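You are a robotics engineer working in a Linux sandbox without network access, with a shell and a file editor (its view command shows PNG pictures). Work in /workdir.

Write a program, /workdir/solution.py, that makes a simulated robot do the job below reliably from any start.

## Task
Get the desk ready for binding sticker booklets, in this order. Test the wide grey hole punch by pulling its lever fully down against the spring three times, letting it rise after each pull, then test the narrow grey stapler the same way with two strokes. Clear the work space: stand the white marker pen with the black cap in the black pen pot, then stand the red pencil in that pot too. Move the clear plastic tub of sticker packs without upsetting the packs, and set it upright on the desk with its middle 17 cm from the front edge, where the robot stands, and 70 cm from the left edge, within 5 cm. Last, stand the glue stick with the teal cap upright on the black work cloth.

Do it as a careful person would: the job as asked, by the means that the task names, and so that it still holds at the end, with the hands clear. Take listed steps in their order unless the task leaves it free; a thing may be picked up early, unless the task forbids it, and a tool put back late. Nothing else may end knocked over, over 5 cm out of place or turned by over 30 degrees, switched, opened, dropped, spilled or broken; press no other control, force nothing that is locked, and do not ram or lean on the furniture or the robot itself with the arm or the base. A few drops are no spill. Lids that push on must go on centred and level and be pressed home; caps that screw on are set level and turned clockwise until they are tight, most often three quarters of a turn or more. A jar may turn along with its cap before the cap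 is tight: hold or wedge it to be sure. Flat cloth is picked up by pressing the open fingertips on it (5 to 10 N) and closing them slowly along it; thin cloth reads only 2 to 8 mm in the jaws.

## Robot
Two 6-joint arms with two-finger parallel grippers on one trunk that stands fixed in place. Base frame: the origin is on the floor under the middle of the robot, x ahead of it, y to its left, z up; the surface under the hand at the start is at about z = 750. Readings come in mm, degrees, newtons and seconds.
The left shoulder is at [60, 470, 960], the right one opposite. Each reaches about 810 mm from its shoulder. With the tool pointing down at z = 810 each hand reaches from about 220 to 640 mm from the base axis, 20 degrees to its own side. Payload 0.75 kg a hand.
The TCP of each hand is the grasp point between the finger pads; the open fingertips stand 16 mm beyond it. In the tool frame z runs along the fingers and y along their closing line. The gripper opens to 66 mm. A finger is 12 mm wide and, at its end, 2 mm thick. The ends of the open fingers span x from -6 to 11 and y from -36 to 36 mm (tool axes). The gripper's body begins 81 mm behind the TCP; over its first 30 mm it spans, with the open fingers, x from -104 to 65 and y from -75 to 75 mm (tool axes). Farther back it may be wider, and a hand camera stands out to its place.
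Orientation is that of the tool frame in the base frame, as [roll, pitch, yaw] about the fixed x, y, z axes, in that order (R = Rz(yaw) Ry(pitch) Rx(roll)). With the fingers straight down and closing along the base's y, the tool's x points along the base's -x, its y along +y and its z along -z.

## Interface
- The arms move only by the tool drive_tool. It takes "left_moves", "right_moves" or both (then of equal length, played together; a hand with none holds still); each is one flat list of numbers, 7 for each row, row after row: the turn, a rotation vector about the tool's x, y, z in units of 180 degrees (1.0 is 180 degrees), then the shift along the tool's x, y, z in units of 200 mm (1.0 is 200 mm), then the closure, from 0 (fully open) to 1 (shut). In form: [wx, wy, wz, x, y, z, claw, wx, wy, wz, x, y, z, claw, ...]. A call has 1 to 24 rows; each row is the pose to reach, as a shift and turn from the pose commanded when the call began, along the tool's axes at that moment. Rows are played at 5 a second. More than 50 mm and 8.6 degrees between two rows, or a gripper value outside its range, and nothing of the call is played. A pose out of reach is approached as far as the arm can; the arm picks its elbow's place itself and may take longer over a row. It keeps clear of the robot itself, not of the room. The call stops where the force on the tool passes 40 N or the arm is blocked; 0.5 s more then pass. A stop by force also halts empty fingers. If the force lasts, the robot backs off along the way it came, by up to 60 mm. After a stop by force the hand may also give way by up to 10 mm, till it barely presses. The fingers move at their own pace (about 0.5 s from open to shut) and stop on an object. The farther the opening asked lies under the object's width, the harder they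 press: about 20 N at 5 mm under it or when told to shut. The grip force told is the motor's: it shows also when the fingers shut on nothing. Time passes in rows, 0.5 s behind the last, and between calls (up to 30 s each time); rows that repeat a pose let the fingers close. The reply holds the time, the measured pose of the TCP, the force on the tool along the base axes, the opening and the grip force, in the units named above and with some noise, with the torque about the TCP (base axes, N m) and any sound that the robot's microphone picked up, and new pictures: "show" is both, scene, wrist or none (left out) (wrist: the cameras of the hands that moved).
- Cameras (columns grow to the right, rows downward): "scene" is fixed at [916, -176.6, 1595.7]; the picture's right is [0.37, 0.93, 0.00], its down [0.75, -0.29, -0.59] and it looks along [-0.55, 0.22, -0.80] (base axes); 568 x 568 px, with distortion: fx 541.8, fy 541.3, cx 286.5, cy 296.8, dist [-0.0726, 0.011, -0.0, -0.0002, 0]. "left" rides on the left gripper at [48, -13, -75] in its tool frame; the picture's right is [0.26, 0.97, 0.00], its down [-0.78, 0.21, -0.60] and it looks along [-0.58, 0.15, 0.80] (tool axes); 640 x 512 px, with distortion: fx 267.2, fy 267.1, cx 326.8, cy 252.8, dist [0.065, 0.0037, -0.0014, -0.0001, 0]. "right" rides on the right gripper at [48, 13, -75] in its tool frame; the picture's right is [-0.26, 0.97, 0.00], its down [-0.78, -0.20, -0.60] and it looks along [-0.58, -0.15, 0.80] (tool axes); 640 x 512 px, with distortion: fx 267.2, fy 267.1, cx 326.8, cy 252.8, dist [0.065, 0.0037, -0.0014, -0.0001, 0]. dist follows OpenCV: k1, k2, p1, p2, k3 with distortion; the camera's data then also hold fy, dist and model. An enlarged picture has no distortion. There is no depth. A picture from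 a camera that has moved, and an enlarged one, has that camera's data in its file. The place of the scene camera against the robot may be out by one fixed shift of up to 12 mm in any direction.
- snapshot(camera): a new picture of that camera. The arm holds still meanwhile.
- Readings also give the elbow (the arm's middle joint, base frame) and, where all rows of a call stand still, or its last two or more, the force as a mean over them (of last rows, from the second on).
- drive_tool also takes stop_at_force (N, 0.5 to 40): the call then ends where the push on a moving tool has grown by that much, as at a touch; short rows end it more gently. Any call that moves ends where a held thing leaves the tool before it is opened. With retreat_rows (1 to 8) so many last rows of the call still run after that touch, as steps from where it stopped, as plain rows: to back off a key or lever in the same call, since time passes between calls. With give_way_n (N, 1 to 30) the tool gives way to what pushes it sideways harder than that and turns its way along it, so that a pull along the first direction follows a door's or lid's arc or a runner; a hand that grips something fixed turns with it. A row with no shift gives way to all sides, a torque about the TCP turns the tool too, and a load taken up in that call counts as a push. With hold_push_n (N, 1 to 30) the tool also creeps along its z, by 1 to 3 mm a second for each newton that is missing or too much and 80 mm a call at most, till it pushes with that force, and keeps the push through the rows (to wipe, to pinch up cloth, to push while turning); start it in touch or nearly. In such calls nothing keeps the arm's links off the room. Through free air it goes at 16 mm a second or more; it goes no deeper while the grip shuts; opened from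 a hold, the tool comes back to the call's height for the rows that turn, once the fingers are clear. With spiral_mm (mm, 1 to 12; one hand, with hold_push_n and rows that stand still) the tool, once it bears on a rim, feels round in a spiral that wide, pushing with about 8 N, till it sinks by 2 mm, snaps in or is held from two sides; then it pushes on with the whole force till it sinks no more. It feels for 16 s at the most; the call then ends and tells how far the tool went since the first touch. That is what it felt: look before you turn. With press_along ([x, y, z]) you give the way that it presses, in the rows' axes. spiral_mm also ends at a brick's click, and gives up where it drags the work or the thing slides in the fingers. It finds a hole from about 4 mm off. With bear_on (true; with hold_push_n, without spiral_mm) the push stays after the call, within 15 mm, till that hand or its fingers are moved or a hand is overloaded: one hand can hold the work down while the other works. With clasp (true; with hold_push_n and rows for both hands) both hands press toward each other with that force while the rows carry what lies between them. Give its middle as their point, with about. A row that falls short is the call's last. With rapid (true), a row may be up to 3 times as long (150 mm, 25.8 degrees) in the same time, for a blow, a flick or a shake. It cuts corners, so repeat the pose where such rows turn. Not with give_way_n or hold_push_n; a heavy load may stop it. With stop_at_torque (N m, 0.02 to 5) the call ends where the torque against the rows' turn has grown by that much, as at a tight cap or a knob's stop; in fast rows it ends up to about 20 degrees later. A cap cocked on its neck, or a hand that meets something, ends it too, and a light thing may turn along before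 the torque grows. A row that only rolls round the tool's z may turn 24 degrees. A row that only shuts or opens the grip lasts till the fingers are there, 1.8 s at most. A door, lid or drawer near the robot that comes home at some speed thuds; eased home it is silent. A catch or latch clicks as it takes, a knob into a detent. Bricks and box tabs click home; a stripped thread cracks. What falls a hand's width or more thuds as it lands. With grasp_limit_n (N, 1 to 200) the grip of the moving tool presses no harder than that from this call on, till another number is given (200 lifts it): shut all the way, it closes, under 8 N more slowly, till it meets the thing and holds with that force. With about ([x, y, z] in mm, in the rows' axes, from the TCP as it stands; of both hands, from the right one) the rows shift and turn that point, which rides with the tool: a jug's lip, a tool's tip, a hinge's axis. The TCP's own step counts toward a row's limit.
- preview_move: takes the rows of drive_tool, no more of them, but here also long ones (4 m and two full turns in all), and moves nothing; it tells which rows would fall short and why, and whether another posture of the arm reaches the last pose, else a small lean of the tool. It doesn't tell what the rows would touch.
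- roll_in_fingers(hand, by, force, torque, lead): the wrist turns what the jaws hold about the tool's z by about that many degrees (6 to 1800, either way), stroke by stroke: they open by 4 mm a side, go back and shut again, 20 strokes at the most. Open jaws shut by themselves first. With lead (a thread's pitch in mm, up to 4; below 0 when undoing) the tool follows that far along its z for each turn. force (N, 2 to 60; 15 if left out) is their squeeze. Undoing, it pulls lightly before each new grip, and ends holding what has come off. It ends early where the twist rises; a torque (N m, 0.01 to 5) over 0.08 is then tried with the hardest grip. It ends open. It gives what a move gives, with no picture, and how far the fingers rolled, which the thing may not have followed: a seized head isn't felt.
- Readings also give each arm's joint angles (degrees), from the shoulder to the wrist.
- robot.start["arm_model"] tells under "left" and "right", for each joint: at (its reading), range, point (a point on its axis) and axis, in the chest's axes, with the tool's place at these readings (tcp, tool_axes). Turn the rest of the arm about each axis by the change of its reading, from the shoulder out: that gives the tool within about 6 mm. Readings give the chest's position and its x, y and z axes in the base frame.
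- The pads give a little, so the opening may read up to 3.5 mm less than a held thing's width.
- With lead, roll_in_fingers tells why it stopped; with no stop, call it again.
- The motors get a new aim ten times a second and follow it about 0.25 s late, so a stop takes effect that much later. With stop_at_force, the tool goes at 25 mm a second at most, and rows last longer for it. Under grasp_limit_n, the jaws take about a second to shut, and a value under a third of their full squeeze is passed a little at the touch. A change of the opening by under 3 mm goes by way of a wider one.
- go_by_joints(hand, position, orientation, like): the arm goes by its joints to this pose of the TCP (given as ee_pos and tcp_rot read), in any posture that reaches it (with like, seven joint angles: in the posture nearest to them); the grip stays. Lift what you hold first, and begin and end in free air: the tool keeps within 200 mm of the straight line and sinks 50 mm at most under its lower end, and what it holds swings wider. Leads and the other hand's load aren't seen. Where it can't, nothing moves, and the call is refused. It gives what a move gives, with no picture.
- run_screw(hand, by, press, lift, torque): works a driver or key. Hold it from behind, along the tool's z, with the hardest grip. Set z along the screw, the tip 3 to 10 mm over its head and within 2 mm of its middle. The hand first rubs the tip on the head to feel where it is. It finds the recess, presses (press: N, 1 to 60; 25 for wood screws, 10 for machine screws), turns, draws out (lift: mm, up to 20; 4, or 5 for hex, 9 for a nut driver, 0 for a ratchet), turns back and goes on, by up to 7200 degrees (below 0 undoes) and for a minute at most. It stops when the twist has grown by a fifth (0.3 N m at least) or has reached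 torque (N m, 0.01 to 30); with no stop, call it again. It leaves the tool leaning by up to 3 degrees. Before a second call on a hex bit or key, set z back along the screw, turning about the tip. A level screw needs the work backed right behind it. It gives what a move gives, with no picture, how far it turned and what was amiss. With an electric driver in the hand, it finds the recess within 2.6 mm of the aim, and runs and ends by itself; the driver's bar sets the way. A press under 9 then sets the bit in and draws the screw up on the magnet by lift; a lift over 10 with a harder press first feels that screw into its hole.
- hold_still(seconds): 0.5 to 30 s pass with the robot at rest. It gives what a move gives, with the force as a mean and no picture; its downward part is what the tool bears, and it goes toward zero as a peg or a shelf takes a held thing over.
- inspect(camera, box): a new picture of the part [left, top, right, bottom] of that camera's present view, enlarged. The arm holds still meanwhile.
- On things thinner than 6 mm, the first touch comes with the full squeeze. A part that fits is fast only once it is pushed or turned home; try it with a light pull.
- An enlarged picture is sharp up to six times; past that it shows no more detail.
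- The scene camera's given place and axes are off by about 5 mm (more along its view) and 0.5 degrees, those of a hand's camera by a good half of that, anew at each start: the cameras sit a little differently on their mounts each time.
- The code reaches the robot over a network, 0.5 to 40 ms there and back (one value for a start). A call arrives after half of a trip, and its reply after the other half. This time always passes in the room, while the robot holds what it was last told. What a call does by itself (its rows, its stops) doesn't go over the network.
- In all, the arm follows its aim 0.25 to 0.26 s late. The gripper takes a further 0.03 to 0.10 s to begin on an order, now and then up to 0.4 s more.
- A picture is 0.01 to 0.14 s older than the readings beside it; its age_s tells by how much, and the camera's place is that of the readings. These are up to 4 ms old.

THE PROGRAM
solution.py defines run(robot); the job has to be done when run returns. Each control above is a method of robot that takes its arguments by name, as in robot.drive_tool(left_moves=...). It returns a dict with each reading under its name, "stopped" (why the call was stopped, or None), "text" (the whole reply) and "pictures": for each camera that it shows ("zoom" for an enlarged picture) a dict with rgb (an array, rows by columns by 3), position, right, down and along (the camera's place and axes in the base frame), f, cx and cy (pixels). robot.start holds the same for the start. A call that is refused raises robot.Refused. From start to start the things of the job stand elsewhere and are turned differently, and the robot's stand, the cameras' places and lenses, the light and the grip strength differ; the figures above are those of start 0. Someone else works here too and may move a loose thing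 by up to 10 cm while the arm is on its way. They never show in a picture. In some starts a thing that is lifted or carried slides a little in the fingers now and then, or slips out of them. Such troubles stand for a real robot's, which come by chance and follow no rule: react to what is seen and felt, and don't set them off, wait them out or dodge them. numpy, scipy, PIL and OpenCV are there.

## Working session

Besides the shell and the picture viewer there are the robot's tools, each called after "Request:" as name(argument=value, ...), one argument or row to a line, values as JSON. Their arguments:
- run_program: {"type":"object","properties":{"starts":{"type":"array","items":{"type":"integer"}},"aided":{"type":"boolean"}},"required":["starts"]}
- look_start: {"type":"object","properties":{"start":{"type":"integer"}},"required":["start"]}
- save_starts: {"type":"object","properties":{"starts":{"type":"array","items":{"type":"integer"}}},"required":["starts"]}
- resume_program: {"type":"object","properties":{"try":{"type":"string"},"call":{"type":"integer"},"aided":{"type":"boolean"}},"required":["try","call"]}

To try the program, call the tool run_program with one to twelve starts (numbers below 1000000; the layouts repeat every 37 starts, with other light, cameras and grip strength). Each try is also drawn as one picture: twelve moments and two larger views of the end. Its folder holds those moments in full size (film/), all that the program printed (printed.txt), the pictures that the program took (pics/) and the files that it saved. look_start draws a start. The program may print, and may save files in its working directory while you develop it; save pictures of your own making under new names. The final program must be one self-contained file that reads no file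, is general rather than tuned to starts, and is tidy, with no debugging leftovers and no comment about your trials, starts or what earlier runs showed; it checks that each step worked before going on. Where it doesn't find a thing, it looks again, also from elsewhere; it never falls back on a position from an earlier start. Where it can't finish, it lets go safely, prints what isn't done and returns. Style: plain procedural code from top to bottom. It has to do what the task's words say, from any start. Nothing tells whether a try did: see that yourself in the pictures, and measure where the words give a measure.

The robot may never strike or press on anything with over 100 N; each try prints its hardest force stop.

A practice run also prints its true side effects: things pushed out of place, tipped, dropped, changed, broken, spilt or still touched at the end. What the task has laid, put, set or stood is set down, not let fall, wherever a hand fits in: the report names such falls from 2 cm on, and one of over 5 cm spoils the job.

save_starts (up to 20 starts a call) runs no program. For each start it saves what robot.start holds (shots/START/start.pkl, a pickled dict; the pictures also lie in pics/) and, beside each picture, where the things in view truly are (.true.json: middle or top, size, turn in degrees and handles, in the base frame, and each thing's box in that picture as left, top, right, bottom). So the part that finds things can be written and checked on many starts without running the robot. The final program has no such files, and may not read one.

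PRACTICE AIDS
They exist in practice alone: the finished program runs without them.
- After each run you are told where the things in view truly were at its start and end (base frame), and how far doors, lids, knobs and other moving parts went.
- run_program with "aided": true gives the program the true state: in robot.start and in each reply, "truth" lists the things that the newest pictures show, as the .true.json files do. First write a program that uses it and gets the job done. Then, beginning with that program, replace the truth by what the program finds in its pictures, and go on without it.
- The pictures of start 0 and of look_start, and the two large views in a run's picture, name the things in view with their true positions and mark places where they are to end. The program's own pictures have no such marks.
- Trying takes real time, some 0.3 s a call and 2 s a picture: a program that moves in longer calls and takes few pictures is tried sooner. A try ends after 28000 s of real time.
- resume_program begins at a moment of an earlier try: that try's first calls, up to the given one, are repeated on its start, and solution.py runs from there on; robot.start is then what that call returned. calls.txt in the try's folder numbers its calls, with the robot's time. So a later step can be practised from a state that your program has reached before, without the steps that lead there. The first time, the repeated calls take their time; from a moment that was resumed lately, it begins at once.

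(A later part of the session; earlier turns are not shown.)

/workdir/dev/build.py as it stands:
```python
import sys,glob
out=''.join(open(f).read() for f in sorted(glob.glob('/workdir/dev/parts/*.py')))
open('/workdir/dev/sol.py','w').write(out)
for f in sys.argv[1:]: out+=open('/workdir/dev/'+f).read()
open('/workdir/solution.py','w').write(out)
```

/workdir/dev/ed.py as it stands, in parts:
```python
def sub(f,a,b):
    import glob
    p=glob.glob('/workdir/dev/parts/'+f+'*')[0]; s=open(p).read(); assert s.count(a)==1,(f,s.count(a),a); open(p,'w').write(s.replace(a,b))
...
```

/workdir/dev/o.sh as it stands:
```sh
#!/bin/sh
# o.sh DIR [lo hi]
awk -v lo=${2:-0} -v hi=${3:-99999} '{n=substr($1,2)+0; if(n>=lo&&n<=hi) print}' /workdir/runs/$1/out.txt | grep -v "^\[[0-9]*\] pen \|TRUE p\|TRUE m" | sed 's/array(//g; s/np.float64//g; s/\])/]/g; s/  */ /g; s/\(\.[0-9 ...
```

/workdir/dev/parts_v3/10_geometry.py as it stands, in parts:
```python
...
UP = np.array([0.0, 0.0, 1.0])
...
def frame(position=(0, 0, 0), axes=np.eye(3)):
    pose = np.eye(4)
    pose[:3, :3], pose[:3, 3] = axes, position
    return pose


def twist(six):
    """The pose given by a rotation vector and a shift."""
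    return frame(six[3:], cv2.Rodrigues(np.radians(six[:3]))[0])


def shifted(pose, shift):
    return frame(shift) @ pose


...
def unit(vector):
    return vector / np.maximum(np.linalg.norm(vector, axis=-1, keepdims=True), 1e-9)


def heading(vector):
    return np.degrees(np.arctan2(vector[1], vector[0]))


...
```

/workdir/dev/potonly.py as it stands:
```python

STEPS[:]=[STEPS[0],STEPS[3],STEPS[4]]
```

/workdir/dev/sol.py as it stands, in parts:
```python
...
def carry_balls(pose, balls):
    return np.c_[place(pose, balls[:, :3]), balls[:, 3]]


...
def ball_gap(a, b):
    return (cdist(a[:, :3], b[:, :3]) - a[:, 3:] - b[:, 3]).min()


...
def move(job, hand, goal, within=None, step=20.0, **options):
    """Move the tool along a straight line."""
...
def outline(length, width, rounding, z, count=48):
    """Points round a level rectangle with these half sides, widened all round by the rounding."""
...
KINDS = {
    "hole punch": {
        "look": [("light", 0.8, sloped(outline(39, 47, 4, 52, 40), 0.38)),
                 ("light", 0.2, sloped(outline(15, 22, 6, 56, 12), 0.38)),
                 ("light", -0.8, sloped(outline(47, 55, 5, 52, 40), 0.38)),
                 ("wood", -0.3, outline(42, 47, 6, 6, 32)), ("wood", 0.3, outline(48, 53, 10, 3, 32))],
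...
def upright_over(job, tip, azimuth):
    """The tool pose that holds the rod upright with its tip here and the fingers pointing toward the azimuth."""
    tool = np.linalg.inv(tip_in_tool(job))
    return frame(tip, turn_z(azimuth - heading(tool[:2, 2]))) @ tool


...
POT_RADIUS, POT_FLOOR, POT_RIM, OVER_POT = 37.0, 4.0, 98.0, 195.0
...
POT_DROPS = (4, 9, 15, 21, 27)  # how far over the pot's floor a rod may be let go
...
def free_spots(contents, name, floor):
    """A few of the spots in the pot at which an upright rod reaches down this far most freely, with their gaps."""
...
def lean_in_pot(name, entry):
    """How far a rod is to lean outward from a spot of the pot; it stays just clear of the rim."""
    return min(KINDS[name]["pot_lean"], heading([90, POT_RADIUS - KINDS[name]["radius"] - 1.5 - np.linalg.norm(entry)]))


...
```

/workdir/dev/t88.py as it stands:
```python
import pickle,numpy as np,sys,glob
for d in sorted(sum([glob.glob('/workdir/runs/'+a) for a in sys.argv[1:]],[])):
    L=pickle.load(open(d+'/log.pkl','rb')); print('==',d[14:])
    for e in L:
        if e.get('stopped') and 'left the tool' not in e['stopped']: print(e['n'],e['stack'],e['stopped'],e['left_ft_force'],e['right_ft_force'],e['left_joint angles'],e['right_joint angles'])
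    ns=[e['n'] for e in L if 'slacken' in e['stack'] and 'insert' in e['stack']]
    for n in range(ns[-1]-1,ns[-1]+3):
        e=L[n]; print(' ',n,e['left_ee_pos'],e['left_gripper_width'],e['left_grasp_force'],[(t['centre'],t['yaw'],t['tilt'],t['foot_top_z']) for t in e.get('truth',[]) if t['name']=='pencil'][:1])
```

Request:
resume_program(
  try="055_start1030",
  call=145,
  aided=true,
)

```text
start 1030: the program ran to its end; ended at 314 s after 5 calls; force stops 0; side effects: none; picture: runs/060_start1030/film.png
truly, at the start (base frame, mm): hole punch lever middle [330.0, -110.0, 808.0], turned to -0.0 degrees (shut 0.0, open 16.0); stapler arm middle [360.0, 69.0, 791.0], turned to -0.0 degrees (shut 0.0, open 9.0); marker pen middle [422.0, 254.0, 759.0], turned -84.0 degrees; pen pot top [614.0, 359.0, 754.0], turned 38.0 degrees; pencil middle [308.0, 229.0, 754.0], turned -101.0 degrees; sticker tub middle [639.0, 77.0, 783.0], turned -135.0 degrees; desk front strip top [275.0, 50.0, 750.0], turned -90.0 degrees; glue stick middle [369.0, -204.0, 798.0], turned -143.0 degrees; work cloth middle [567.0, -239.0, 751.0]; hole punch middle [340.0, -110.0, 769.0], turned -90.0 degrees; stapler middle [360.0, 70.0, 766.0], turned -90.0 degrees; pen middle [588.0, 370.0, 825.0], turned -26.0 degrees; pencil middle [619.0, 327.0, 839.0], turned 100.0 degrees; marker pen middle [600.0, 351.0, 821.0], turned 144.0 degrees; pencil middle [609.0, 391.0, 839.0], turned -81.0 degrees; pebble sticker pack middle [628.0, 52.0, 781.0], turned -135.0 degrees
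truly, at the end (base frame, mm): hole punch lever middle [330.0, -110.0, 808.0], turned to -0.0 degrees (shut 0.0, open 16.0); stapler arm middle [360.0, 69.0, 791.0], turned to -0.0 degrees (shut 0.0, open 9.0); marker pen middle [620.0, 359.0, 821.0], turned 3.0 degrees; pen pot top [614.0, 359.0, 754.0], turned 38.0 degrees; pencil middle [596.0, 385.0, 840.0], turned -79.0 degrees; sticker tub middle [639.0, 77.0, 783.0], turned -135.0 degrees; desk front strip top [275.0, 50.0, 750.0], turned -90.0 degrees; glue stick middle [369.0, -204.0, 798.0], turned -143.0 degrees; work cloth middle [567.0, -239.0, 751.0]; pencil middle [610.0, 391.0, 839.0], turned -82.0 degrees; pen middle [588.0, 370.0, 825.0], turned -26.0 degrees; pencil middle [619.0, 327.0, 839.0], turned 101.0 degrees; marker pen middle [600.0, 351.0, 821.0], turned 144.0 degrees; pen middle [637.0, 376.0, 825.0], turned -140.0 degrees; pen middle [641.0, 349.0, 824.0], turned 157.0 degrees; pen pot middle [614.0, 359.0, 799.0], turned 38.0 degrees
truly, parts that move: hole punch lever turns from 0 (shut) to 16 (open) degrees: -0 at the start, -0 to -0 on the way, -0 at the end; stapler arm turns from 0 (shut) to 9 (open) degrees: -0 at the start, -0 to -0 on the way, -0 at the end
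start 6.8 [2.7, -1.6, 6.3] [('mark', [620.0, 359.0, 821.0], 3.0, 90), ('pen ', [614.0, 359.0, 754.0], 38.0, None), ('penc', [594.0, 382.0, 847.0], -53.0, 91)]
lean 6.8 [12.4, -3.9, 2.3] [('mark', [620.0, 359.0, 821.0], -1.0, 90), ('pen ', [614.0, 359.0, 754.0], 38.0, None), ('penc', [593.0, 382.0, 840.0], -67.0, 91)]
slack 7.2 [8.0, -0.8, 0.9] [('mark', [620.0, 359.0, 821.0], 1.0, 90), ('pen ', [614.0, 359.0, 754.0], 38.0, None), ('penc', [592.0, 382.0, 840.0], -65.0, 91)]
open 23.2 [1.1, -0.5, 0.2] [('mark', [620.0, 359.0, 821.0], 3.0, 90), ('pen ', [614.0, 359.0, 754.0], 38.0, None), ('penc', [596.0, 385.0, 840.0], -79.0, 90)]
```

Request:
resume_program(
  try="055_start1004",
  call=183,
  aided=true,
)

```text
start 1004: the program ran to its end; ended at 378 s after 5 calls; force stops 0; side effects: none; picture: runs/061_start1004/film.png
truly, at the start (base frame, mm): hole punch lever middle [280.0, -160.0, 808.0], turned to -0.0 degrees (shut 0.0, open 16.0); stapler arm middle [310.0, 19.0, 791.0], turned to -0.0 degrees (shut 0.0, open 9.0); marker pen middle [346.0, 199.0, 759.0], turned -114.0 degrees; pen pot top [495.0, 313.0, 754.0], turned 82.0 degrees; pencil middle [321.0, 325.0, 754.0], turned 4.0 degrees; sticker tub middle [589.0, 27.0, 783.0], turned -135.0 degrees; desk front strip top [225.0, 0.0, 750.0], turned -90.0 degrees; glue stick middle [340.0, -280.0, 798.0], turned 54.0 degrees; work cloth middle [517.0, -289.0, 751.0]; hole punch middle [290.0, -160.0, 769.0], turned -90.0 degrees; stapler middle [310.0, 20.0, 766.0], turned -90.0 degrees; pen middle [469.0, 303.0, 825.0], turned 18.0 degrees; pencil middle [470.0, 332.0, 839.0], turned -37.0 degrees; pencil middle [520.0, 294.0, 839.0], turned 144.0 degrees; marker pen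 middle [491.0, 297.0, 821.0], turned -172.0 degrees; pen middle [500.0, 341.0, 825.0], turned -96.0 degrees
truly, at the end (base frame, mm): hole punch lever middle [280.0, -160.0, 808.0], turned to -0.0 degrees (shut 0.0, open 16.0); stapler arm middle [310.0, 19.0, 791.0], turned to -0.0 degrees (shut 0.0, open 9.0); marker pen middle [498.0, 318.0, 821.0], turned 42.0 degrees; pen pot top [495.0, 313.0, 754.0], turned 82.0 degrees; pencil middle [463.0, 317.0, 840.0], turned -14.0 degrees; sticker tub middle [589.0, 27.0, 783.0], turned -135.0 degrees; desk front strip top [225.0, 0.0, 750.0], turned -90.0 degrees; glue stick middle [340.0, -280.0, 798.0], turned 54.0 degrees; work cloth middle [517.0, -289.0, 751.0]; pencil middle [470.0, 332.0, 839.0], turned -37.0 degrees; pen middle [469.0, 303.0, 825.0], turned 18.0 degrees; pencil middle [520.0, 294.0, 839.0], turned 144.0 degrees; marker pen middle [491.0, 297.0, 821.0], turned -171.0 degrees; pen middle [500.0, 341.0, 825.0], turned -96.0 degrees; pen middle [521.0, 325.0, 824.0], turned -158.0 degrees; pen pot middle [495.0, 313.0, 799.0], turned 82.0 degrees
truly, parts that move: hole punch lever turns from 0 (shut) to 16 (open) degrees: -0 at the start, -0 to -0 on the way, -0 at the end; stapler arm turns from 0 (shut) to 9 (open) degrees: -0 at the start, -0 to -0 on the way, -0 at the end
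start 6.7 [1.8, -3.2, 5.0] [('mark', [498.0, 318.0, 821.0], 42.0, 90), ('pen ', [495.0, 313.0, 754.0], 82.0, None), ('penc', [463.0, 316.0, 851.0], -24.0, 92)]
lean 6.7 [-1.5, 2.7, 4.1] [('mark', [498.0, 318.0, 821.0], 42.0, 90), ('pen ', [495.0, 313.0, 754.0], 82.0, None), ('penc', [463.0, 316.0, 849.0], -12.0, 94)]
slack 7.5 [4.4, -4.0, 3.4] [('mark', [498.0, 318.0, 821.0], 42.0, 90), ('pen ', [495.0, 313.0, 754.0], 82.0, None), ('penc', [463.0, 317.0, 849.0], -12.0, 95)]
open 24.5 [-0.5, 2.1, 3.6] [('mark', [498.0, 318.0, 821.0], 42.0, 90), ('pen ', [495.0, 313.0, 754.0], 82.0, None), ('penc', [463.0, 317.0, 840.0], -14.0, 95)]
```

```bash
cd /workdir/dev; cat > /tmp/e.py <<'E'
from ed import sub,swap
sub('70','''    """How far a rod is to lean outward from a spot of the pot; it stays just clear of the rim."""
    return min(KINDS[name]["pot_lean"], heading([90, POT_RADIUS - KINDS[name]["radius"] - 1.5 - np.linalg.norm(entry)]))
''','''    """The frame, from the pot's middle, in which the foot of a rod ends up that has gone in upright at the entry.

    A rod that cannot stand by itself is drawn in at the foot and leans outward, just clear of the rim.
    """
    kind = KINDS[name]
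    foot = min(np.linalg.norm(entry), kind["pot_foot"])
    lean = min(kind["pot_lean"], heading([90, POT_RADIUS - kind["radius"] - 1.5 - foot]))
    return shifted(twist(np.r_[lean * np.cross(UP, unit(entry)), 0, 0, 0]), foot * unit(entry))
''')
sub('70','''    entries = [(*free, drop) for drop in POT_DROPS for free in free_spots(contents, name, POT_FLOOR + min(drop, 15))]
''','''    entries = [(entry, gap, drop, shifted(lean_in_pot(name, entry), drop * UP)) for drop in POT_DROPS
               for entry, gap in free_spots(contents, name, POT_FLOOR + min(drop, 15))]
''')
sub('70','''            for entry, gap, drop in entries:
                lean = np.radians(lean_in_pot(name, entry))
                outward = np.outer(lean * fingers[:, 2], [*unit(entry), 0])
                finger_gap = ball_gap(fingers + outward + [*entry[:2], drop, 0], tall)
''','''            for entry, gap, drop, leaning in entries:
                finger_gap = ball_gap(carry_balls(leaning, fingers), tall)
''')
sub('70','''np.linalg.norm(entry) / 8 * (lean > 0)''','''leans * np.linalg.norm(entry) / 8''')
sub('70','''    if KINDS[name]["pot_lean"] and "red marker" in job["contents"]:''','''    if leans and "red marker" in job["contents"]:''')
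sub('70','''    rim = np.c_[outline(0, 0, POT_RADIUS + 3, 97), np.full(48, 3)]
    contents =''','''    leans, rim = KINDS[name]["pot_lean"] > 0, np.c_[outline(0, 0, POT_RADIUS + 3, 97), np.full(48, 3)]
    contents =''')
sub('70','''    """Lower the rod in stages, looking at it and the pot after each. True if its tip has got down into the pot.

    A rod that cannot stand by itself ends up leaning outward, so that it will rest on the near side of the rim.
    """
''','''    """Lower the rod in stages, looking at it and the pot after each. True if its tip has got down into the pot."""
''')
sub('70','''    foot = pot + entry + floor * UP
    outward = frame(foot) @ twist(np.r_[np.cross(UP, unit(entry)) * lean_in_pot(name, entry), 0, 0, 0]) @ frame(-foot)
    move(job, hand, outward @ upright_over(job, foot, azimuth), step=5.0, learn=False)
''','''    foot = shifted(lean_in_pot(name, entry), pot + floor * UP)
    move(job, hand, foot @ upright_over(job, np.zeros(3), azimuth), step=5.0, learn=False)
''')
sub('50','''In the pot its foot stays
# "wall_gap" from the wall, and it leans outward by "pot_lean" at most.''','''It enters the pot "wall_gap"
# from the wall, and ends with its foot "pot_foot" from the middle and leaning outward by "pot_lean", both at most.''')
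sub('50','''"pot_lean": 0.0, "wall_gap": 2.5, "flanks"''','''"wall_gap": 2.5, "pot_foot": 30, "pot_lean": 0, "flanks"''')
sub('50','''"pot_lean": 3.5, "wall_gap": 5.3,''','''"wall_gap": 5.3, "pot_foot": 21.5, "pot_lean": 6.5,''')
E
PYTHONPATH=. python3 /tmp/e.py; sed -n 48,62p parts/10_geometry.py; python3 build.py potonly.py logger.py
```

```text
def twist(six):
    """The pose given by a rotation vector and a shift."""
    return frame(six[3:], cv2.Rodrigues(np.radians(six[:3]))[0])


def shifted(pose, shift):
    return frame(shift) @ pose


def place(pose, points):
    return np.asarray(points, float) @ pose[:3, :3].T + pose[:3, 3]


def unit(vector):
    return vector / np.maximum(np.linalg.norm(vector, axis=-1, keepdims=True), 1e-9)
```

Request:
run_program(
  starts=[1018,1030,1004,1032,112,133],
  aided=true,
)

```text
start 1018: the program ran to its end; ended at 326 s after 148 calls; force stops 0; side effects: none; picture: runs/062_start1018/film.png
truly, at the start (base frame, mm): hole punch lever middle [330.0, -110.0, 808.0], turned to -0.0 degrees (shut 0.0, open 16.0); stapler arm middle [360.0, 69.0, 791.0], turned to -0.0 degrees (shut 0.0, open 9.0); marker pen middle [474.0, 205.0, 759.0], turned 82.0 degrees; pencil middle [282.0, 364.0, 754.0], turned -77.0 degrees; sticker tub middle [639.0, 77.0, 783.0], turned -135.0 degrees; desk front strip top [275.0, 50.0, 750.0], turned -90.0 degrees; glue stick middle [331.0, -231.0, 798.0], turned 33.0 degrees; work cloth middle [567.0, -239.0, 751.0]; hole punch middle [340.0, -110.0, 769.0], turned -90.0 degrees; pencil middle [599.0, 370.0, 839.0], turned -33.0 degrees; pen middle [600.0, 340.0, 825.0], turned 22.0 degrees; stapler middle [360.0, 70.0, 766.0], turned -90.0 degrees; marker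 pen middle [623.0, 336.0, 821.0], turned -167.0 degrees; pen middle [629.0, 380.0, 825.0], turned -92.0 degrees; pencil middle [653.0, 335.0, 839.0], turned 148.0 degrees; pen middle [651.0, 366.0, 825.0], turned -154.0 degrees
truly, at the end (base frame, mm): hole punch lever middle [330.0, -110.0, 808.0], turned to -0.0 degrees (shut 0.0, open 16.0); stapler arm middle [360.0, 69.0, 791.0], turned to -0.0 degrees (shut 0.0, open 9.0); marker pen middle [620.0, 356.0, 821.0], turned -43.0 degrees; pen pot top [626.0, 352.0, 754.0], turned 86.0 degrees; pencil middle [642.0, 380.0, 840.0], turned -125.0 degrees; sticker tub middle [639.0, 77.0, 783.0], turned -135.0 degrees; desk front strip top [275.0, 50.0, 750.0], turned -90.0 degrees; glue stick middle [331.0, -231.0, 798.0], turned 33.0 degrees; work cloth middle [567.0, -239.0, 751.0]; index card middle [490.0, 840.0, 751.0], turned -87.0 degrees; letter sheet middle [530.0, -815.0, 750.0]
truly, parts that move: hole punch lever turns from 0 (shut) to 16 (open) degrees: -0 at the start, -0 to -0 on the way, -0 at the end; stapler arm turns from 0 (shut) to 9 (open) degrees: -0 at the start, -0 to -0 on the way, -0 at the end; pen case lid turns from 0 (shut) to 115 (open) degrees: -0 at the start, -0 to -0 on the way, -0 at the end; resin lamp switch slides from 0 (shut) to 12 (open) mm: 0 at the start, 0 to 0 on the way, 0 at the end

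start 1030: the program ran to its end; ended at 318 s after 142 calls; force stops 0; side effects: none; picture: runs/062_start1030/film.png
truly, at the start (base frame, mm): hole punch lever middle [330.0, -110.0, 808.0], turned to -0.0 degrees (shut 0.0, open 16.0); stapler arm middle [360.0, 69.0, 791.0], turned to -0.0 degrees (shut 0.0, open 9.0); marker pen middle [422.0, 254.0, 759.0], turned -84.0 degrees; pen pot top [614.0, 359.0, 754.0], turned 38.0 degrees; pencil middle [308.0, 229.0, 754.0], turned -101.0 degrees; sticker tub middle [639.0, 77.0, 783.0], turned -135.0 degrees; desk front strip top [275.0, 50.0, 750.0], turned -90.0 degrees; glue stick middle [369.0, -204.0, 798.0], turned -143.0 degrees; work cloth middle [567.0, -239.0, 751.0]; hole punch middle [340.0, -110.0, 769.0], turned -90.0 degrees; stapler middle [360.0, 70.0, 766.0], turned -90.0 degrees; pen middle [588.0, 370.0, 825.0], turned -26.0 degrees; pencil middle [619.0, 327.0, 839.0], turned 100.0 degrees; marker pen middle [600.0, 351.0, 821.0], turned 144.0 degrees; pencil middle [609.0, 391.0, 839.0], turned -81.0 degrees; pebble sticker pack middle [628.0, 52.0, 781.0], turned -135.0 degrees
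truly, at the end (base frame, mm): hole punch lever middle [330.0, -110.0, 808.0], turned to -0.0 degrees (shut 0.0, open 16.0); stapler arm middle [360.0, 69.0, 791.0], turned to -0.0 degrees (shut 0.0, open 9.0); marker pen middle [619.0, 362.0, 821.0], turned 1.0 degrees; pen pot top [614.0, 359.0, 754.0], turned 38.0 degrees; pencil middle [595.0, 385.0, 840.0], turned -70.0 degrees; sticker tub middle [639.0, 77.0, 783.0], turned -135.0 degrees; desk front strip top [275.0, 50.0, 750.0], turned -90.0 degrees; glue stick middle [369.0, -204.0, 798.0], turned -143.0 degrees; work cloth middle [567.0, -239.0, 751.0]; letter sheet middle [530.0, -815.0, 750.0]
truly, parts that move: hole punch lever turns from 0 (shut) to 16 (open) degrees: -0 at the start, -0 to -0 on the way, -0 at the end; stapler arm turns from 0 (shut) to 9 (open) degrees: -0 at the start, -0 to -0 on the way, -0 at the end; pen case lid turns from 0 (shut) to 115 (open) degrees: -0 at the start, -0 to -0 on the way, -0 at the end; resin lamp switch slides from 0 (shut) to 12 (open) mm: 0 at the start, 0 to 0 on the way, 0 at the end

start 1004: the program ran to its end; ended at 401 s after 197 calls; force stops 0; side effects: none; picture: runs/062_start1004/film.png
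truly, at the start (base frame, mm): hole punch lever middle [280.0, -160.0, 808.0], turned to -0.0 degrees (shut 0.0, open 16.0); stapler arm middle [310.0, 19.0, 791.0], turned to -0.0 degrees (shut 0.0, open 9.0); marker pen middle [346.0, 199.0, 759.0], turned -114.0 degrees; pen pot top [495.0, 313.0, 754.0], turned 82.0 degrees; pencil middle [321.0, 325.0, 754.0], turned 4.0 degrees; sticker tub middle [589.0, 27.0, 783.0], turned -135.0 degrees; desk front strip top [225.0, 0.0, 750.0], turned -90.0 degrees; glue stick middle [340.0, -280.0, 798.0], turned 54.0 degrees; work cloth middle [517.0, -289.0, 751.0]; hole punch middle [290.0, -160.0, 769.0], turned -90.0 degrees; stapler middle [310.0, 20.0, 766.0], turned -90.0 degrees; pen middle [469.0, 303.0, 825.0], turned 18.0 degrees; pencil middle [470.0, 332.0, 839.0], turned -37.0 degrees; pencil middle [520.0, 294.0, 839.0], turned 144.0 degrees; marker pen middle [491.0, 297.0, 821.0], turned -172.0 degrees; pen middle [500.0, 341.0, 825.0], turned -96.0 degrees
truly, at the end (base frame, mm): hole punch lever middle [280.0, -160.0, 808.0], turned to -0.0 degrees (shut 0.0, open 16.0); stapler arm middle [310.0, 19.0, 791.0], turned to -0.0 degrees (shut 0.0, open 9.0); marker pen middle [498.0, 319.0, 821.0], turned 43.0 degrees; pen pot top [495.0, 313.0, 754.0], turned 82.0 degrees; pencil middle [526.0, 307.0, 839.0], turned 169.0 degrees; sticker tub middle [589.0, 27.0, 783.0], turned -135.0 degrees; desk front strip top [225.0, 0.0, 750.0], turned -90.0 degrees; glue stick middle [340.0, -280.0, 798.0], turned 54.0 degrees; work cloth middle [517.0, -289.0, 751.0]; index card middle [440.0, 790.0, 751.0], turned -87.0 degrees; pencil middle [470.0, 332.0, 839.0], turned -37.0 degrees; pen middle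 [500.0, 341.0, 825.0], turned -96.0 degrees; letter sheet middle [480.0, -865.0, 750.0]; pen middle [469.0, 303.0, 825.0], turned 18.0 degrees; index card middle [560.0, 790.0, 751.0], turned -90.0 degrees
truly, parts that move: hole punch lever turns from 0 (shut) to 16 (open) degrees: -0 at the start, -0 to -0 on the way, -0 at the end; stapler arm turns from 0 (shut) to 9 (open) degrees: -0 at the start, -0 to -0 on the way, -0 at the end; pen case lid turns from 0 (shut) to 115 (open) degrees: -0 at the start, -0 to -0 on the way, -0 at the end; resin lamp switch slides from 0 (shut) to 12 (open) mm: 0 at the start, 0 to 0 on the way, 0 at the end

start 1032: the program ran to its end; ended at 322 s after 147 calls; force stops 0; side effects: none; picture: runs/062_start1032/film.png
truly, at the start (base frame, mm): hole punch lever middle [330.0, -110.0, 808.0], turned to -0.0 degrees (shut 0.0, open 16.0); stapler arm middle [360.0, 69.0, 791.0], turned to -0.0 degrees (shut 0.0, open 9.0); marker pen middle [426.0, 80.0, 759.0], turned -110.0 degrees; pen pot top [543.0, 387.0, 754.0], turned 78.0 degrees; pencil middle [365.0, 270.0, 754.0], turned -170.0 degrees; sticker tub middle [639.0, 77.0, 783.0], turned -135.0 degrees; desk front strip top [275.0, 50.0, 750.0], turned -90.0 degrees; glue stick middle [336.0, -208.0, 798.0], turned 138.0 degrees; work cloth middle [567.0, -239.0, 751.0]; hole punch middle [340.0, -110.0, 769.0], turned -90.0 degrees; pen middle [516.0, 379.0, 825.0], turned 14.0 degrees; pencil middle [519.0, 408.0, 839.0], turned -41.0 degrees; pencil middle [567.0, 366.0, 839.0], turned 140.0 degrees; marker pen middle [537.0, 371.0, 821.0], turned -176.0 degrees; stapler middle [360.0, 70.0, 766.0], turned -90.0 degrees; pen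 middle [550.0, 414.0, 825.0], turned -100.0 degrees
truly, at the end (base frame, mm): hole punch lever middle [330.0, -110.0, 808.0], turned to -0.0 degrees (shut 0.0, open 16.0); stapler arm middle [360.0, 69.0, 791.0], turned to -0.0 degrees (shut 0.0, open 9.0); marker pen middle [544.0, 396.0, 821.0], turned 42.0 degrees; pen pot top [543.0, 387.0, 754.0], turned 78.0 degrees; pencil middle [514.0, 398.0, 839.0], turned -21.0 degrees; sticker tub middle [639.0, 77.0, 783.0], turned -135.0 degrees; desk front strip top [275.0, 50.0, 750.0], turned -90.0 degrees; glue stick middle [336.0, -208.0, 798.0], turned 138.0 degrees; work cloth middle [567.0, -239.0, 751.0]; pencil middle [519.0, 408.0, 839.0], turned -41.0 degrees; pen middle [516.0, 379.0, 825.0], turned 14.0 degrees; pen middle [550.0, 414.0, 825.0], turned -100.0 degrees; marker pen middle [537.0, 371.0, 821.0], turned -175.0 degrees; pen middle [570.0, 397.0, 824.0], turned -163.0 degrees; letter sheet middle [530.0, -815.0, 750.0]; pencil middle [567.0, 366.0, 839.0], turned 141.0 degrees
truly, parts that move: hole punch lever turns from 0 (shut) to 16 (open) degrees: -0 at the start, -0 to -0 on the way, -0 at the end; stapler arm turns from 0 (shut) to 9 (open) degrees: -0 at the start, -0 to -0 on the way, -0 at the end; pen case lid turns from 0 (shut) to 115 (open) degrees: -0 at the start, -0 to -0 on the way, -0 at the end

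start 112: the program ran to its end; ended at 311 s after 146 calls; force stops 0; side effects: none; picture: runs/062_start112/film.png
truly, at the start (base frame, mm): hole punch lever middle [330.0, -110.0, 808.0], turned to -0.0 degrees (shut 0.0, open 16.0); stapler arm middle [360.0, 69.0, 791.0], turned to -0.0 degrees (shut 0.0, open 9.0); marker pen middle [438.0, 181.0, 759.0], turned 87.0 degrees; pen pot top [591.0, 324.0, 754.0], turned -83.0 degrees; pencil middle [342.0, 354.0, 754.0], turned -176.0 degrees; sticker tub middle [639.0, 77.0, 783.0], turned -135.0 degrees; desk front strip top [275.0, 50.0, 750.0], turned -90.0 degrees; glue stick middle [363.0, -256.0, 798.0], turned -128.0 degrees; work cloth middle [567.0, -239.0, 751.0]; hole punch middle [340.0, -110.0, 769.0], turned -90.0 degrees; stapler middle [360.0, 70.0, 766.0], turned -90.0 degrees; pencil middle [562.0, 336.0, 839.0], turned -21.0 degrees; pen middle [569.0, 306.0, 825.0], turned 37.0 degrees; pen middle [594.0, 296.0, 825.0], turned 99.0 degrees; pencil middle [621.0, 312.0, 839.0], turned 158.0 degrees; marker pen middle [591.0, 341.0, 821.0], turned 23.0 degrees
truly, at the end (base frame, mm): hole punch lever middle [330.0, -110.0, 808.0], turned to -0.0 degrees (shut 0.0, open 16.0); stapler arm middle [360.0, 69.0, 791.0], turned to -0.0 degrees (shut 0.0, open 9.0); marker pen middle [598.0, 315.0, 821.0], turned -27.0 degrees; pen pot top [591.0, 324.0, 754.0], turned -83.0 degrees; pencil middle [578.0, 294.0, 840.0], turned 71.0 degrees; sticker tub middle [639.0, 77.0, 783.0], turned -135.0 degrees; desk front strip top [275.0, 50.0, 750.0], turned -90.0 degrees; glue stick middle [363.0, -256.0, 798.0], turned -128.0 degrees; work cloth middle [567.0,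 -239.0, 751.0]; index card middle [490.0, 840.0, 751.0], turned -87.0 degrees; letter sheet middle [530.0, -815.0, 750.0]
truly, parts that move: hole punch lever turns from 0 (shut) to 16 (open) degrees: -0 at the start, -0 to -0 on the way, -0 at the end; stapler arm turns from 0 (shut) to 9 (open) degrees: -0 at the start, -0 to -0 on the way, -0 at the end; pen case lid turns from 0 (shut) to 115 (open) degrees: -0 at the start, -0 to -0 on the way, -0 at the end; resin lamp switch slides from 0 (shut) to 12 (open) mm: 0 at the start, 0 to 0 on the way, 0 at the end

start 133: the program ran to its end; ended at 444 s after 218 calls; force stops 0; side effects: none; picture: runs/062_start133/film.png
truly, at the start (base frame, mm): hole punch lever middle [330.0, -110.0, 808.0], turned to -0.0 degrees (shut 0.0, open 16.0); stapler arm middle [360.0, 69.0, 791.0], turned to -0.0 degrees (shut 0.0, open 9.0); marker pen middle [422.0, 169.0, 759.0], turned 87.0 degrees; pen pot top [585.0, 340.0, 754.0], turned -30.0 degrees; pencil middle [287.0, 230.0, 754.0], turned 17.0 degrees; sticker tub middle [639.0, 77.0, 783.0], turned -135.0 degrees; desk front strip top [275.0, 50.0, 750.0], turned -90.0 degrees; glue stick middle [388.0, -242.0, 798.0], turned 133.0 degrees; work cloth middle [567.0, -239.0, 751.0]; hole punch middle [340.0, -110.0, 769.0], turned -90.0 degrees; stapler middle [360.0, 70.0, 766.0], turned -90.0 degrees; pencil middle [558.0, 323.0, 839.0], turned 32.0 degrees; pen middle [586.0, 311.0, 825.0], turned 90.0 degrees; marker pen middle [572.0, 350.0, 821.0], turned 77.0 degrees; pen middle [609.0, 325.0, 825.0], turned 152.0 degrees; pen middle [586.0, 368.0, 825.0], turned -94.0 degrees
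truly, at the end (base frame, mm): hole punch lever middle [330.0, -110.0, 808.0], turned to -0.0 degrees (shut 0.0, open 16.0); stapler arm middle [360.0, 69.0, 791.0], turned to -0.0 degrees (shut 0.0, open 9.0); marker pen middle [586.0, 334.0, 821.0], turned -49.0 degrees; pen pot top [585.0, 340.0, 754.0], turned -30.0 degrees; pencil middle [601.0, 313.0, 840.0], turned -52.0 degrees; sticker tub middle [639.0, 77.0, 783.0], turned -135.0 degrees; glue stick middle [388.0, -242.0, 798.0], turned 133.0 degrees; work cloth middle [567.0, -239.0, 751.0]; letter sheet middle [530.0, -815.0, 750.0]
truly, parts that move: hole punch lever turns from 0 (shut) to 16 (open) degrees: -0 at the start, -0 to -0 on the way, -0 at the end; stapler arm turns from 0 (shut) to 9 (open) degrees: -0 at the start, -0 to -0 on the way, -0 at the end; pen case lid turns from 0 (shut) to 115 (open) degrees: -0 at the start, -0 to -0 on the way, -0 at the end; resin lamp switch slides from 0 (shut) to 12 (open) mm: 0 at the start, 0 to 0 on the way, 0 at the end
```

```bash
cd /workdir/dev; python3 t77.py '062*' | grep -v "stage\| at est" | cut -c1-200; python3 t88.py '062*'; grep -h Trouble ../runs/062*/out.txt ../runs/062*/printed.txt
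```

```text
== 062_start1004
164 entry 27@-9 worth 40 floor 8 az -90
    [('mark', '6@63'), ('penc', '31@-37'), ('penc', '31@142'), ('pen', '28@24'), ('pen', '28@79'), ('pen', '27@-158'), ('mark', '16@-104')]
   187 bottom est [-7.  1. 10.] F [-17.1, -0.5, 2.2] true mid [ 2. -2.] tip z 13.0 yaw/tilt 168.0 89 pot [0. 0.]
   190 released est [8.] F [] true mid [ 4. -2.] tip z 3.0 yaw/tilt 169.0 88 pot [0. 0.]
== 062_start1018
114 entry 27@60 worth 36 floor 8 az -42
    [('mark', '7@146'), ('penc', '32@146'), ('penc', '31@-32'), ('pen', '28@83'), ('pen', '28@29'), ('pen', '28@-155'), ('mark', '16@-100')]
   137 bottom est [-5. -5.  6.] F [-17.4, -3.0, 2.0] true mid [0. 4.] tip z 10.0 yaw/tilt -125.0 91 pot [0. 0.]
   140 released est [18.] F [] true mid [2. 4.] tip z 4.0 yaw/tilt -125.0 91 pot [0. 0.]
== 062_start1030
109 entry 26@128 worth 38 floor 8 az 12
    [('mark', '5@30'), ('penc', '32@98'), ('penc', '32@-81'), ('pen', '28@157'), ('pen', '28@34'), ('pen', '28@-20'), ('mark', '16@-150')]
   131 bottom est [ 3. -4.  8.] F [2.6, -2.7, 5.0] true mid [-4.  3.] tip z 15.0 yaw/tilt -52.0 94 pot [0. 0.]
   134 released est [35.] F [] true mid [-2.  5.] tip z 4.0 yaw/tilt -70.0 93 pot [0. 0.]
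== 062_start1032
108 entry 26@163 worth 40 floor 8 az 48
114 entry 26@163 worth 39 floor 13 az 48
    [('mark', '9@83'), ('penc', '31@138'), ('penc', '31@-41'), ('pen', '28@-163'), ('pen', '27@75'), ('pen', '28@20'), ('mark', '17@-110')]
   136 bottom est [ 6. -1. 14.] F [4.2, -2.3, 5.8] true mid [-4.  4.] tip z 13.0 yaw/tilt -22.0 92 pot [0. 0.]
   139 released est [25.] F [] true mid [-4.  4.] tip z 3.0 yaw/tilt -21.0 93 pot [0. 0.]
== 062_start112
111 entry 27@-112 worth 39 floor 8 az 12
    [('mark', '11@-52'), ('penc', '31@157'), ('penc', '32@-21'), ('pen', '28@-140'), ('pen', '28@-83'), ('pen', '28@34'), ('mark', '17@90')]
   135 bottom est [2. 6. 6.] F [2.2, 1.4, 5.1] true mid [-4. -4.] tip z 13.0 yaw/tilt 70.0 93 pot [0. 0.]
   138 released est [28.] F [] true mid [-2. -4.] tip z 4.0 yaw/tilt 71.0 93 pot [0. 0.]
== 062_start133
180 entry 27@-173 worth 34 floor 8 az -48
188 entry 27@-56 worth 36 floor 19 az -42
    [('mark', '6@-80'), ('penc', '31@-147'), ('penc', '32@29'), ('pen', '29@-88'), ('pen', '28@-32'), ('pen', '28@87'), ('mark', '16@142')]
   208 bottom est [-8.  4. 16.] F [-14.0, 3.5, 1.3] true mid [-1. -4.] tip z 15.0 yaw/tilt -51.0 83 pot [0. 0.]
   211 released est [40.] F [] true mid [ 1. -4.] tip z 4.0 yaw/tilt -52.0 82 pot [0. 0.]
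== 062_start1004
  187 [525.7, 319.3, 908.2] 6.5 25.5 [([524.0, 307.0, 849.0], 168.0, 89, [763.0, 935.0])]
  188 [526.2, 319.4, 907.8] 7.4 3.5 [([524.0, 307.0, 849.0], 168.0, 89, [763.0, 935.0])]
  189 [526.4, 319.7, 907.9] 24.1 0.0 [([526.0, 307.0, 839.0], 169.0, 88, [754.0, 925.0])]
  190 [529.2, 363.2, 936.1] 24.1 0.0 [([526.0, 307.0, 839.0], 169.0, 88, [754.0, 925.0])]
== 062_start1018
  137 [631.4, 392.2, 908.0] 6.6 32.8 [([640.0, 380.0, 846.0], -125.0, 91, [760.0, 932.0])]
  138 [631.9, 392.5, 907.9] 7.4 3.6 [([641.0, 380.0, 846.0], -122.0, 91, [760.0, 932.0])]
  139 [632.1, 392.5, 908.0] 24.5 0.1 [([642.0, 380.0, 840.0], -125.0, 91, [754.0, 926.0])]
  140 [603.6, 423.5, 941.8] 24.5 0.0 [([642.0, 380.0, 840.0], -125.0, 91, [754.0, 926.0])]
== 062_start1030
  131 [576.3, 393.3, 917.0] 6.5 32.9 [([594.0, 383.0, 851.0], -52.0, 94, [765.0, 938.0])]
  132 [575.7, 393.4, 915.4] 7.7 4.1 [([593.0, 383.0, 850.0], -54.0, 94, [764.0, 936.0])]
  133 [576.1, 393.6, 915.8] 24.5 0.1 [([595.0, 385.0, 840.0], -70.0, 93, [754.0, 926.0])]
  134 [538.3, 389.4, 963.3] 24.5 0.0 [([595.0, 385.0, 840.0], -70.0, 93, [754.0, 926.0])]
== 062_start1032
  136 [481.9, 408.7, 894.7] 6.6 33.2 [([513.0, 399.0, 849.0], -22.0, 92, [763.0, 935.0])]
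  137 [481.1, 408.7, 892.6] 7.3 3.5 [([513.0, 399.0, 847.0], -21.0, 93, [761.0, 933.0])]
  138 [481.2, 408.3, 892.1] 24.6 0.0 [([514.0, 398.0, 839.0], -21.0, 93, [754.0, 925.0])]
  139 [451.6, 377.7, 934.1] 24.6 0.0 [([514.0, 398.0, 839.0], -21.0, 93, [754.0, 925.0])]
== 062_start112
  135 [565.9, 275.3, 915.3] 6.3 32.8 [([577.0, 294.0, 849.0], 70.0, 93, [763.0, 935.0])]
  136 [565.6, 275.2, 915.2] 7.2 3.0 [([577.0, 294.0, 849.0], 69.0, 93, [763.0, 935.0])]
  137 [565.7, 275.2, 914.9] 24.4 0.0 [([578.0, 294.0, 840.0], 71.0, 93, [754.0, 926.0])]
  138 [522.8, 264.8, 949.6] 24.4 0.2 [([578.0, 294.0, 840.0], 71.0, 93, [754.0, 926.0])]
== 062_start133
  208 [598.3, 322.2, 930.6] 6.3 30.2 [([599.0, 314.0, 851.0], -51.0, 83, [766.0, 937.0])]
  209 [599.4, 322.4, 930.8] 7.2 3.2 [([600.0, 314.0, 852.0], -52.0, 83, [766.0, 937.0])]
  210 [599.5, 322.5, 930.8] 24.2 0.0 [([601.0, 313.0, 840.0], -52.0, 82, [754.0, 925.0])]
  211 [576.1, 341.9, 986.7] 24.2 0.0 [([601.0, 313.0, 840.0], -52.0, 82, [754.0, 925.0])]
[121] Trouble: the pencil does not stay in its place.
[150] Trouble: the pencil does not stay in its place.
```

```bash
cd /workdir/dev; cp -r parts parts_v5; grep Trouble ../runs/062*/out.txt; ./o.sh 062_start133 92 180 | cut -c1-170; cat parts/55_survey.py | sed -n 60,160p
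```

```text
../runs/062_start133/out.txt:[121] Trouble: the pencil does not stay in its place.
../runs/062_start133/out.txt:[150] Trouble: the pencil does not stay in its place.
[99] fit ['pen pot'] [586. 341.7 750. ] 0 [0.78, 0.78, 0.29, 0.78]
[99] centred scene [ 0. 0.4 -1. ] 0.39
[99] centred right [ 0. -3.4 1.2] 0.4
[99] top red marker [-11.7 12.1 140.8] [ 0.2 1.3 -57.3] 0.85
[99] top marker [ 2.1 -5. 139.5] [ -1. -0.3 -57.3] 0.58
[106] fit ['pencil'] [313.7 237.2 754. ] -162 [0.7, 0.73, 0.77, 0.67, 0.59]
[109] fit ['pencil'] [284.2 228. 754. ] -162 [0.8, 0.73, 0.74, 0.69, 0.67]
[112] fit ['pencil'] [309.3 236. 754. ] -162 [0.7, 0.73, 0.82, 0.68, 0.69]
[115] fit ['pencil'] [284.5 228.3 754. ] -163 [0.82, 0.71, 0.76, 0.73, 0.65]
[118] fit ['pencil'] [313.7 237.2 754. ] -162 [0.7, 0.74, 0.79, 0.71, 0.63]
[121] fit ['pencil'] [283.9 228.6 754. ] -163 [0.81, 0.72, 0.72, 0.71, 0.65]
[121] Trouble: the pencil does not stay in its place.
[121] 
[129] fit ['pen pot'] [585.9 341.8 750. ] 0 [0.79, 0.3, 0.65, 0.79]
[129] centred scene [ 0. 0.4 -1.2] 0.39
[129] centred right [ 0. -3.4 1.2] 0.39
[129] top red marker [-11.6 12.2 140.5] [ 0.3 1.2 -57.3] 0.84
[129] top marker [ 2.5 -4.9 138.9] [ -0.9 -0.3 -57.3] 0.59
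[135] fit ['pencil'] [313.9 236.8 754. ] -163 [0.7, 0.73, 0.8, 0.65, 0.56]
[138] fit ['pencil'] [284. 228. 754.] -163 [0.81, 0.74, 0.73, 0.71, 0.65]
[141] fit ['pencil'] [311.4 236.7 754. ] -162 [0.71, 0.74, 0.81, 0.7, 0.69]
[144] fit ['pencil'] [284.1 228. 754. ] -163 [0.8, 0.74, 0.73, 0.7, 0.65]
[147] fit ['pencil'] [311.3 236.3 754. ] -162 [0.72, 0.73, 0.81, 0.7, 0.7]
[150] fit ['pencil'] [284.4 228.2 754. ] -163 [0.82, 0.72, 0.73, 0.73, 0.65]
[150] Trouble: the pencil does not stay in its place.
[150] 
[158] fit ['pen pot'] [585.6 342. 750. ] 0 [0.78, 0.66, 0.32, 0.78]
[158] centred scene [-0. 0.6 -1.4] 0.38
[158] centred right [ 0. -3.6 1.2] 0.41
[158] top red marker [-11.7 12.3 140.3] [ 0.2 1.1 -57.3] 0.86
[158] top marker [ 3. -4.9 138.6] [ -4.8 0.1 -57.1] 0.59
[164] fit ['pencil'] [313.4 237.3 754. ] -162 [0.65, 0.73, 0.81, 0.64, 0.56]
[167] fit ['pencil'] [284.3 228.2 754. ] -162 [0.8, 0.73, 0.73, 0.69, 0.67]
[170] fit ['pencil'] [310.6 236.2 754. ] -162 [0.7, 0.73, 0.81, 0.68, 0.7]
[173] fit ['pencil'] [300. 233.2 754. ] -162 [0.8, 0.72, 0.72, 0.73, 0.66]
[177] fit ['pencil'] [291.7 229.5 754. ] -163 [0.83, 0.66, 0.71, 0.8, 0.67]
[177] last look pencil [ 0. 0. -1.] [9. 1. 0.] 0.61 0.8
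[179] take pencil ([ 0.1, -0. , -0.1], [-0.8, 0.6, 0.1]) 6.3 [-15.9, 6.5, 8.6]
[180] entry ((34.08), [-27., -3., 0.], 8.0, -48) 1440
        if not calibrate(job, views[0], views[1:]):
            raise RuntimeError("the cameras could not be calibrated")
    job["things"] = {}
    for name in ON_DESK:
        if not spot_anywhere(job, name, views):
            find_again(job, name)
    behind_tub = where(job, "tub") @ frame((0, -185, 0))
    job["keep_out"] = [(*behind_tub[:2, 3], heading(behind_tub[:2, 0]), 220, 100, 0, DESK + 110)]
    job["tub_goal"] = find_tub_goal(job, views)


def spot_anywhere(job, name, views):
    """Search the pictures of a round for a thing, going first by the scene picture and then by all of them."""
    return any(spot(job, name, views, rough_views, anywhere=True) for rough_views in (views[:1], views))


def find_again(job, name):
    if not spot_anywhere(job, name, look_round(job, 15)):
        raise RuntimeError(f"the {name} was not found")


def nearest_hand(job, name):
    return min(SIDE, key=lambda hand: np.linalg.norm(shoulder(hand) - where(job, name)[:3, 3]))


def refresh(job):
    """Take the hands out of the way and note where the things stand now, as far as the scene camera shows them."""
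    park(job, *SIDE)
    scene = look(job, "scene")
    for name in list(job["things"]):
        pose, fit = settle_on_desk([scene], KINDS[name], where(job, name))
        if fit < KINDS[name]["least"] or np.linalg.norm(pose[:3, 3] - where(job, name)[:3, 3]) > 10:
            spot(job, name, [view for view in [zoom(job, "scene", pose[:3, 3], 220)] if view is not None] or [scene])


def close_views(job, hand, point, radius):
    return [view for view in (look(job, hand), zoom(job, "scene", point, radius)) if view is not None]


def same_place(a, b, slack=1.0):
    turn, shift = difference(a, b)
    return np.linalg.norm(shift) < 9 * slack and np.linalg.norm(turn) < 7 * slack


def approach(job, name, plan, height):
    """Hover over a thing and look, until it lies where it was expected. Gives the hand and its pose at the thing.

    A thing that does not show from there is sought on a round, and counts as seen if that finds it in the same place.
    """
    confirmed = False
    for slack in (1, 1, 1.3, 1.6, 2, 2.5):
        before = where(job, name)
        hand, pose = plan(job, name)
        park(job, OTHER[hand])
        open_fingers(job, hand)
        travel(job, hand, tool_at(hand, above(hand, pose, height)))
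        if not spot(job, name, close_views(job, hand, before[:3, 3], 170)) and not confirmed:
            find_again(job, name)
            confirmed = same_place(before, where(job, name), 1.5)
        elif same_place(before, where(job, name), slack):
            return hand, where(job, name) @ np.linalg.inv(before) @ pose
    raise RuntimeError(f"the {name} does not stay in its place")


def last_look(job, name, hand):
    """Make sure, just before a thing is touched, that it does not show clearly better somewhere else.

    The hand now hides a part of it, which leaves its place along its length less sure.
    """
    before = where(job, name)
    views = close_views(job, hand, before[:3, 3], 170)
    spot(job, name, views)
    old_fit, new_fit = likeness(views, KINDS[name]["look"], np.array([before, where(job, name)]))
    turn, shift = difference(before, where(job, name))
    TRACE("last look", name, turn, shift, round(float(old_fit), 2), round(float(new_fit), 2))
    if new_fit > old_fit + 0.15 and (np.linalg.norm(shift / [18, 9, 9]) > 1 or np.linalg.norm(turn) > 7):
        raise RuntimeError(f"the {name} has been moved")
    note(job, name, before)


def first_of(options, name):
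    """The hand and the pose of the best of these ways to get at a thing."""
    if not options:
        raise RuntimeError(f"no hand gets at the {name}")
    return options[0][1:]


def room_at(job, hand, pose, opening, *ignored):
    """How far the hand stays from the desk (but for its fingers) and the things; very little if out of reach."""
    joints = reach_joints(hand, pose)
    if joints is None:
        return -99.0
    balls = arm_balls(hand, joints, opening)
    return min(block_gaps(balls, blocks_but(job, *ignored)).min(), over_desk(balls[2 * len(FINGER_BALLS):]))


def ease(hand, pose):
    """How many degrees the joints stay from their limits and from a stretch at which friction reads as a push."""
    joints = solve_joints(hand, pose)
    return min((joints - JOINT_LOW).min(), (JOINT_HIGH - joints).min(), joints[2] - STRETCHED)
```

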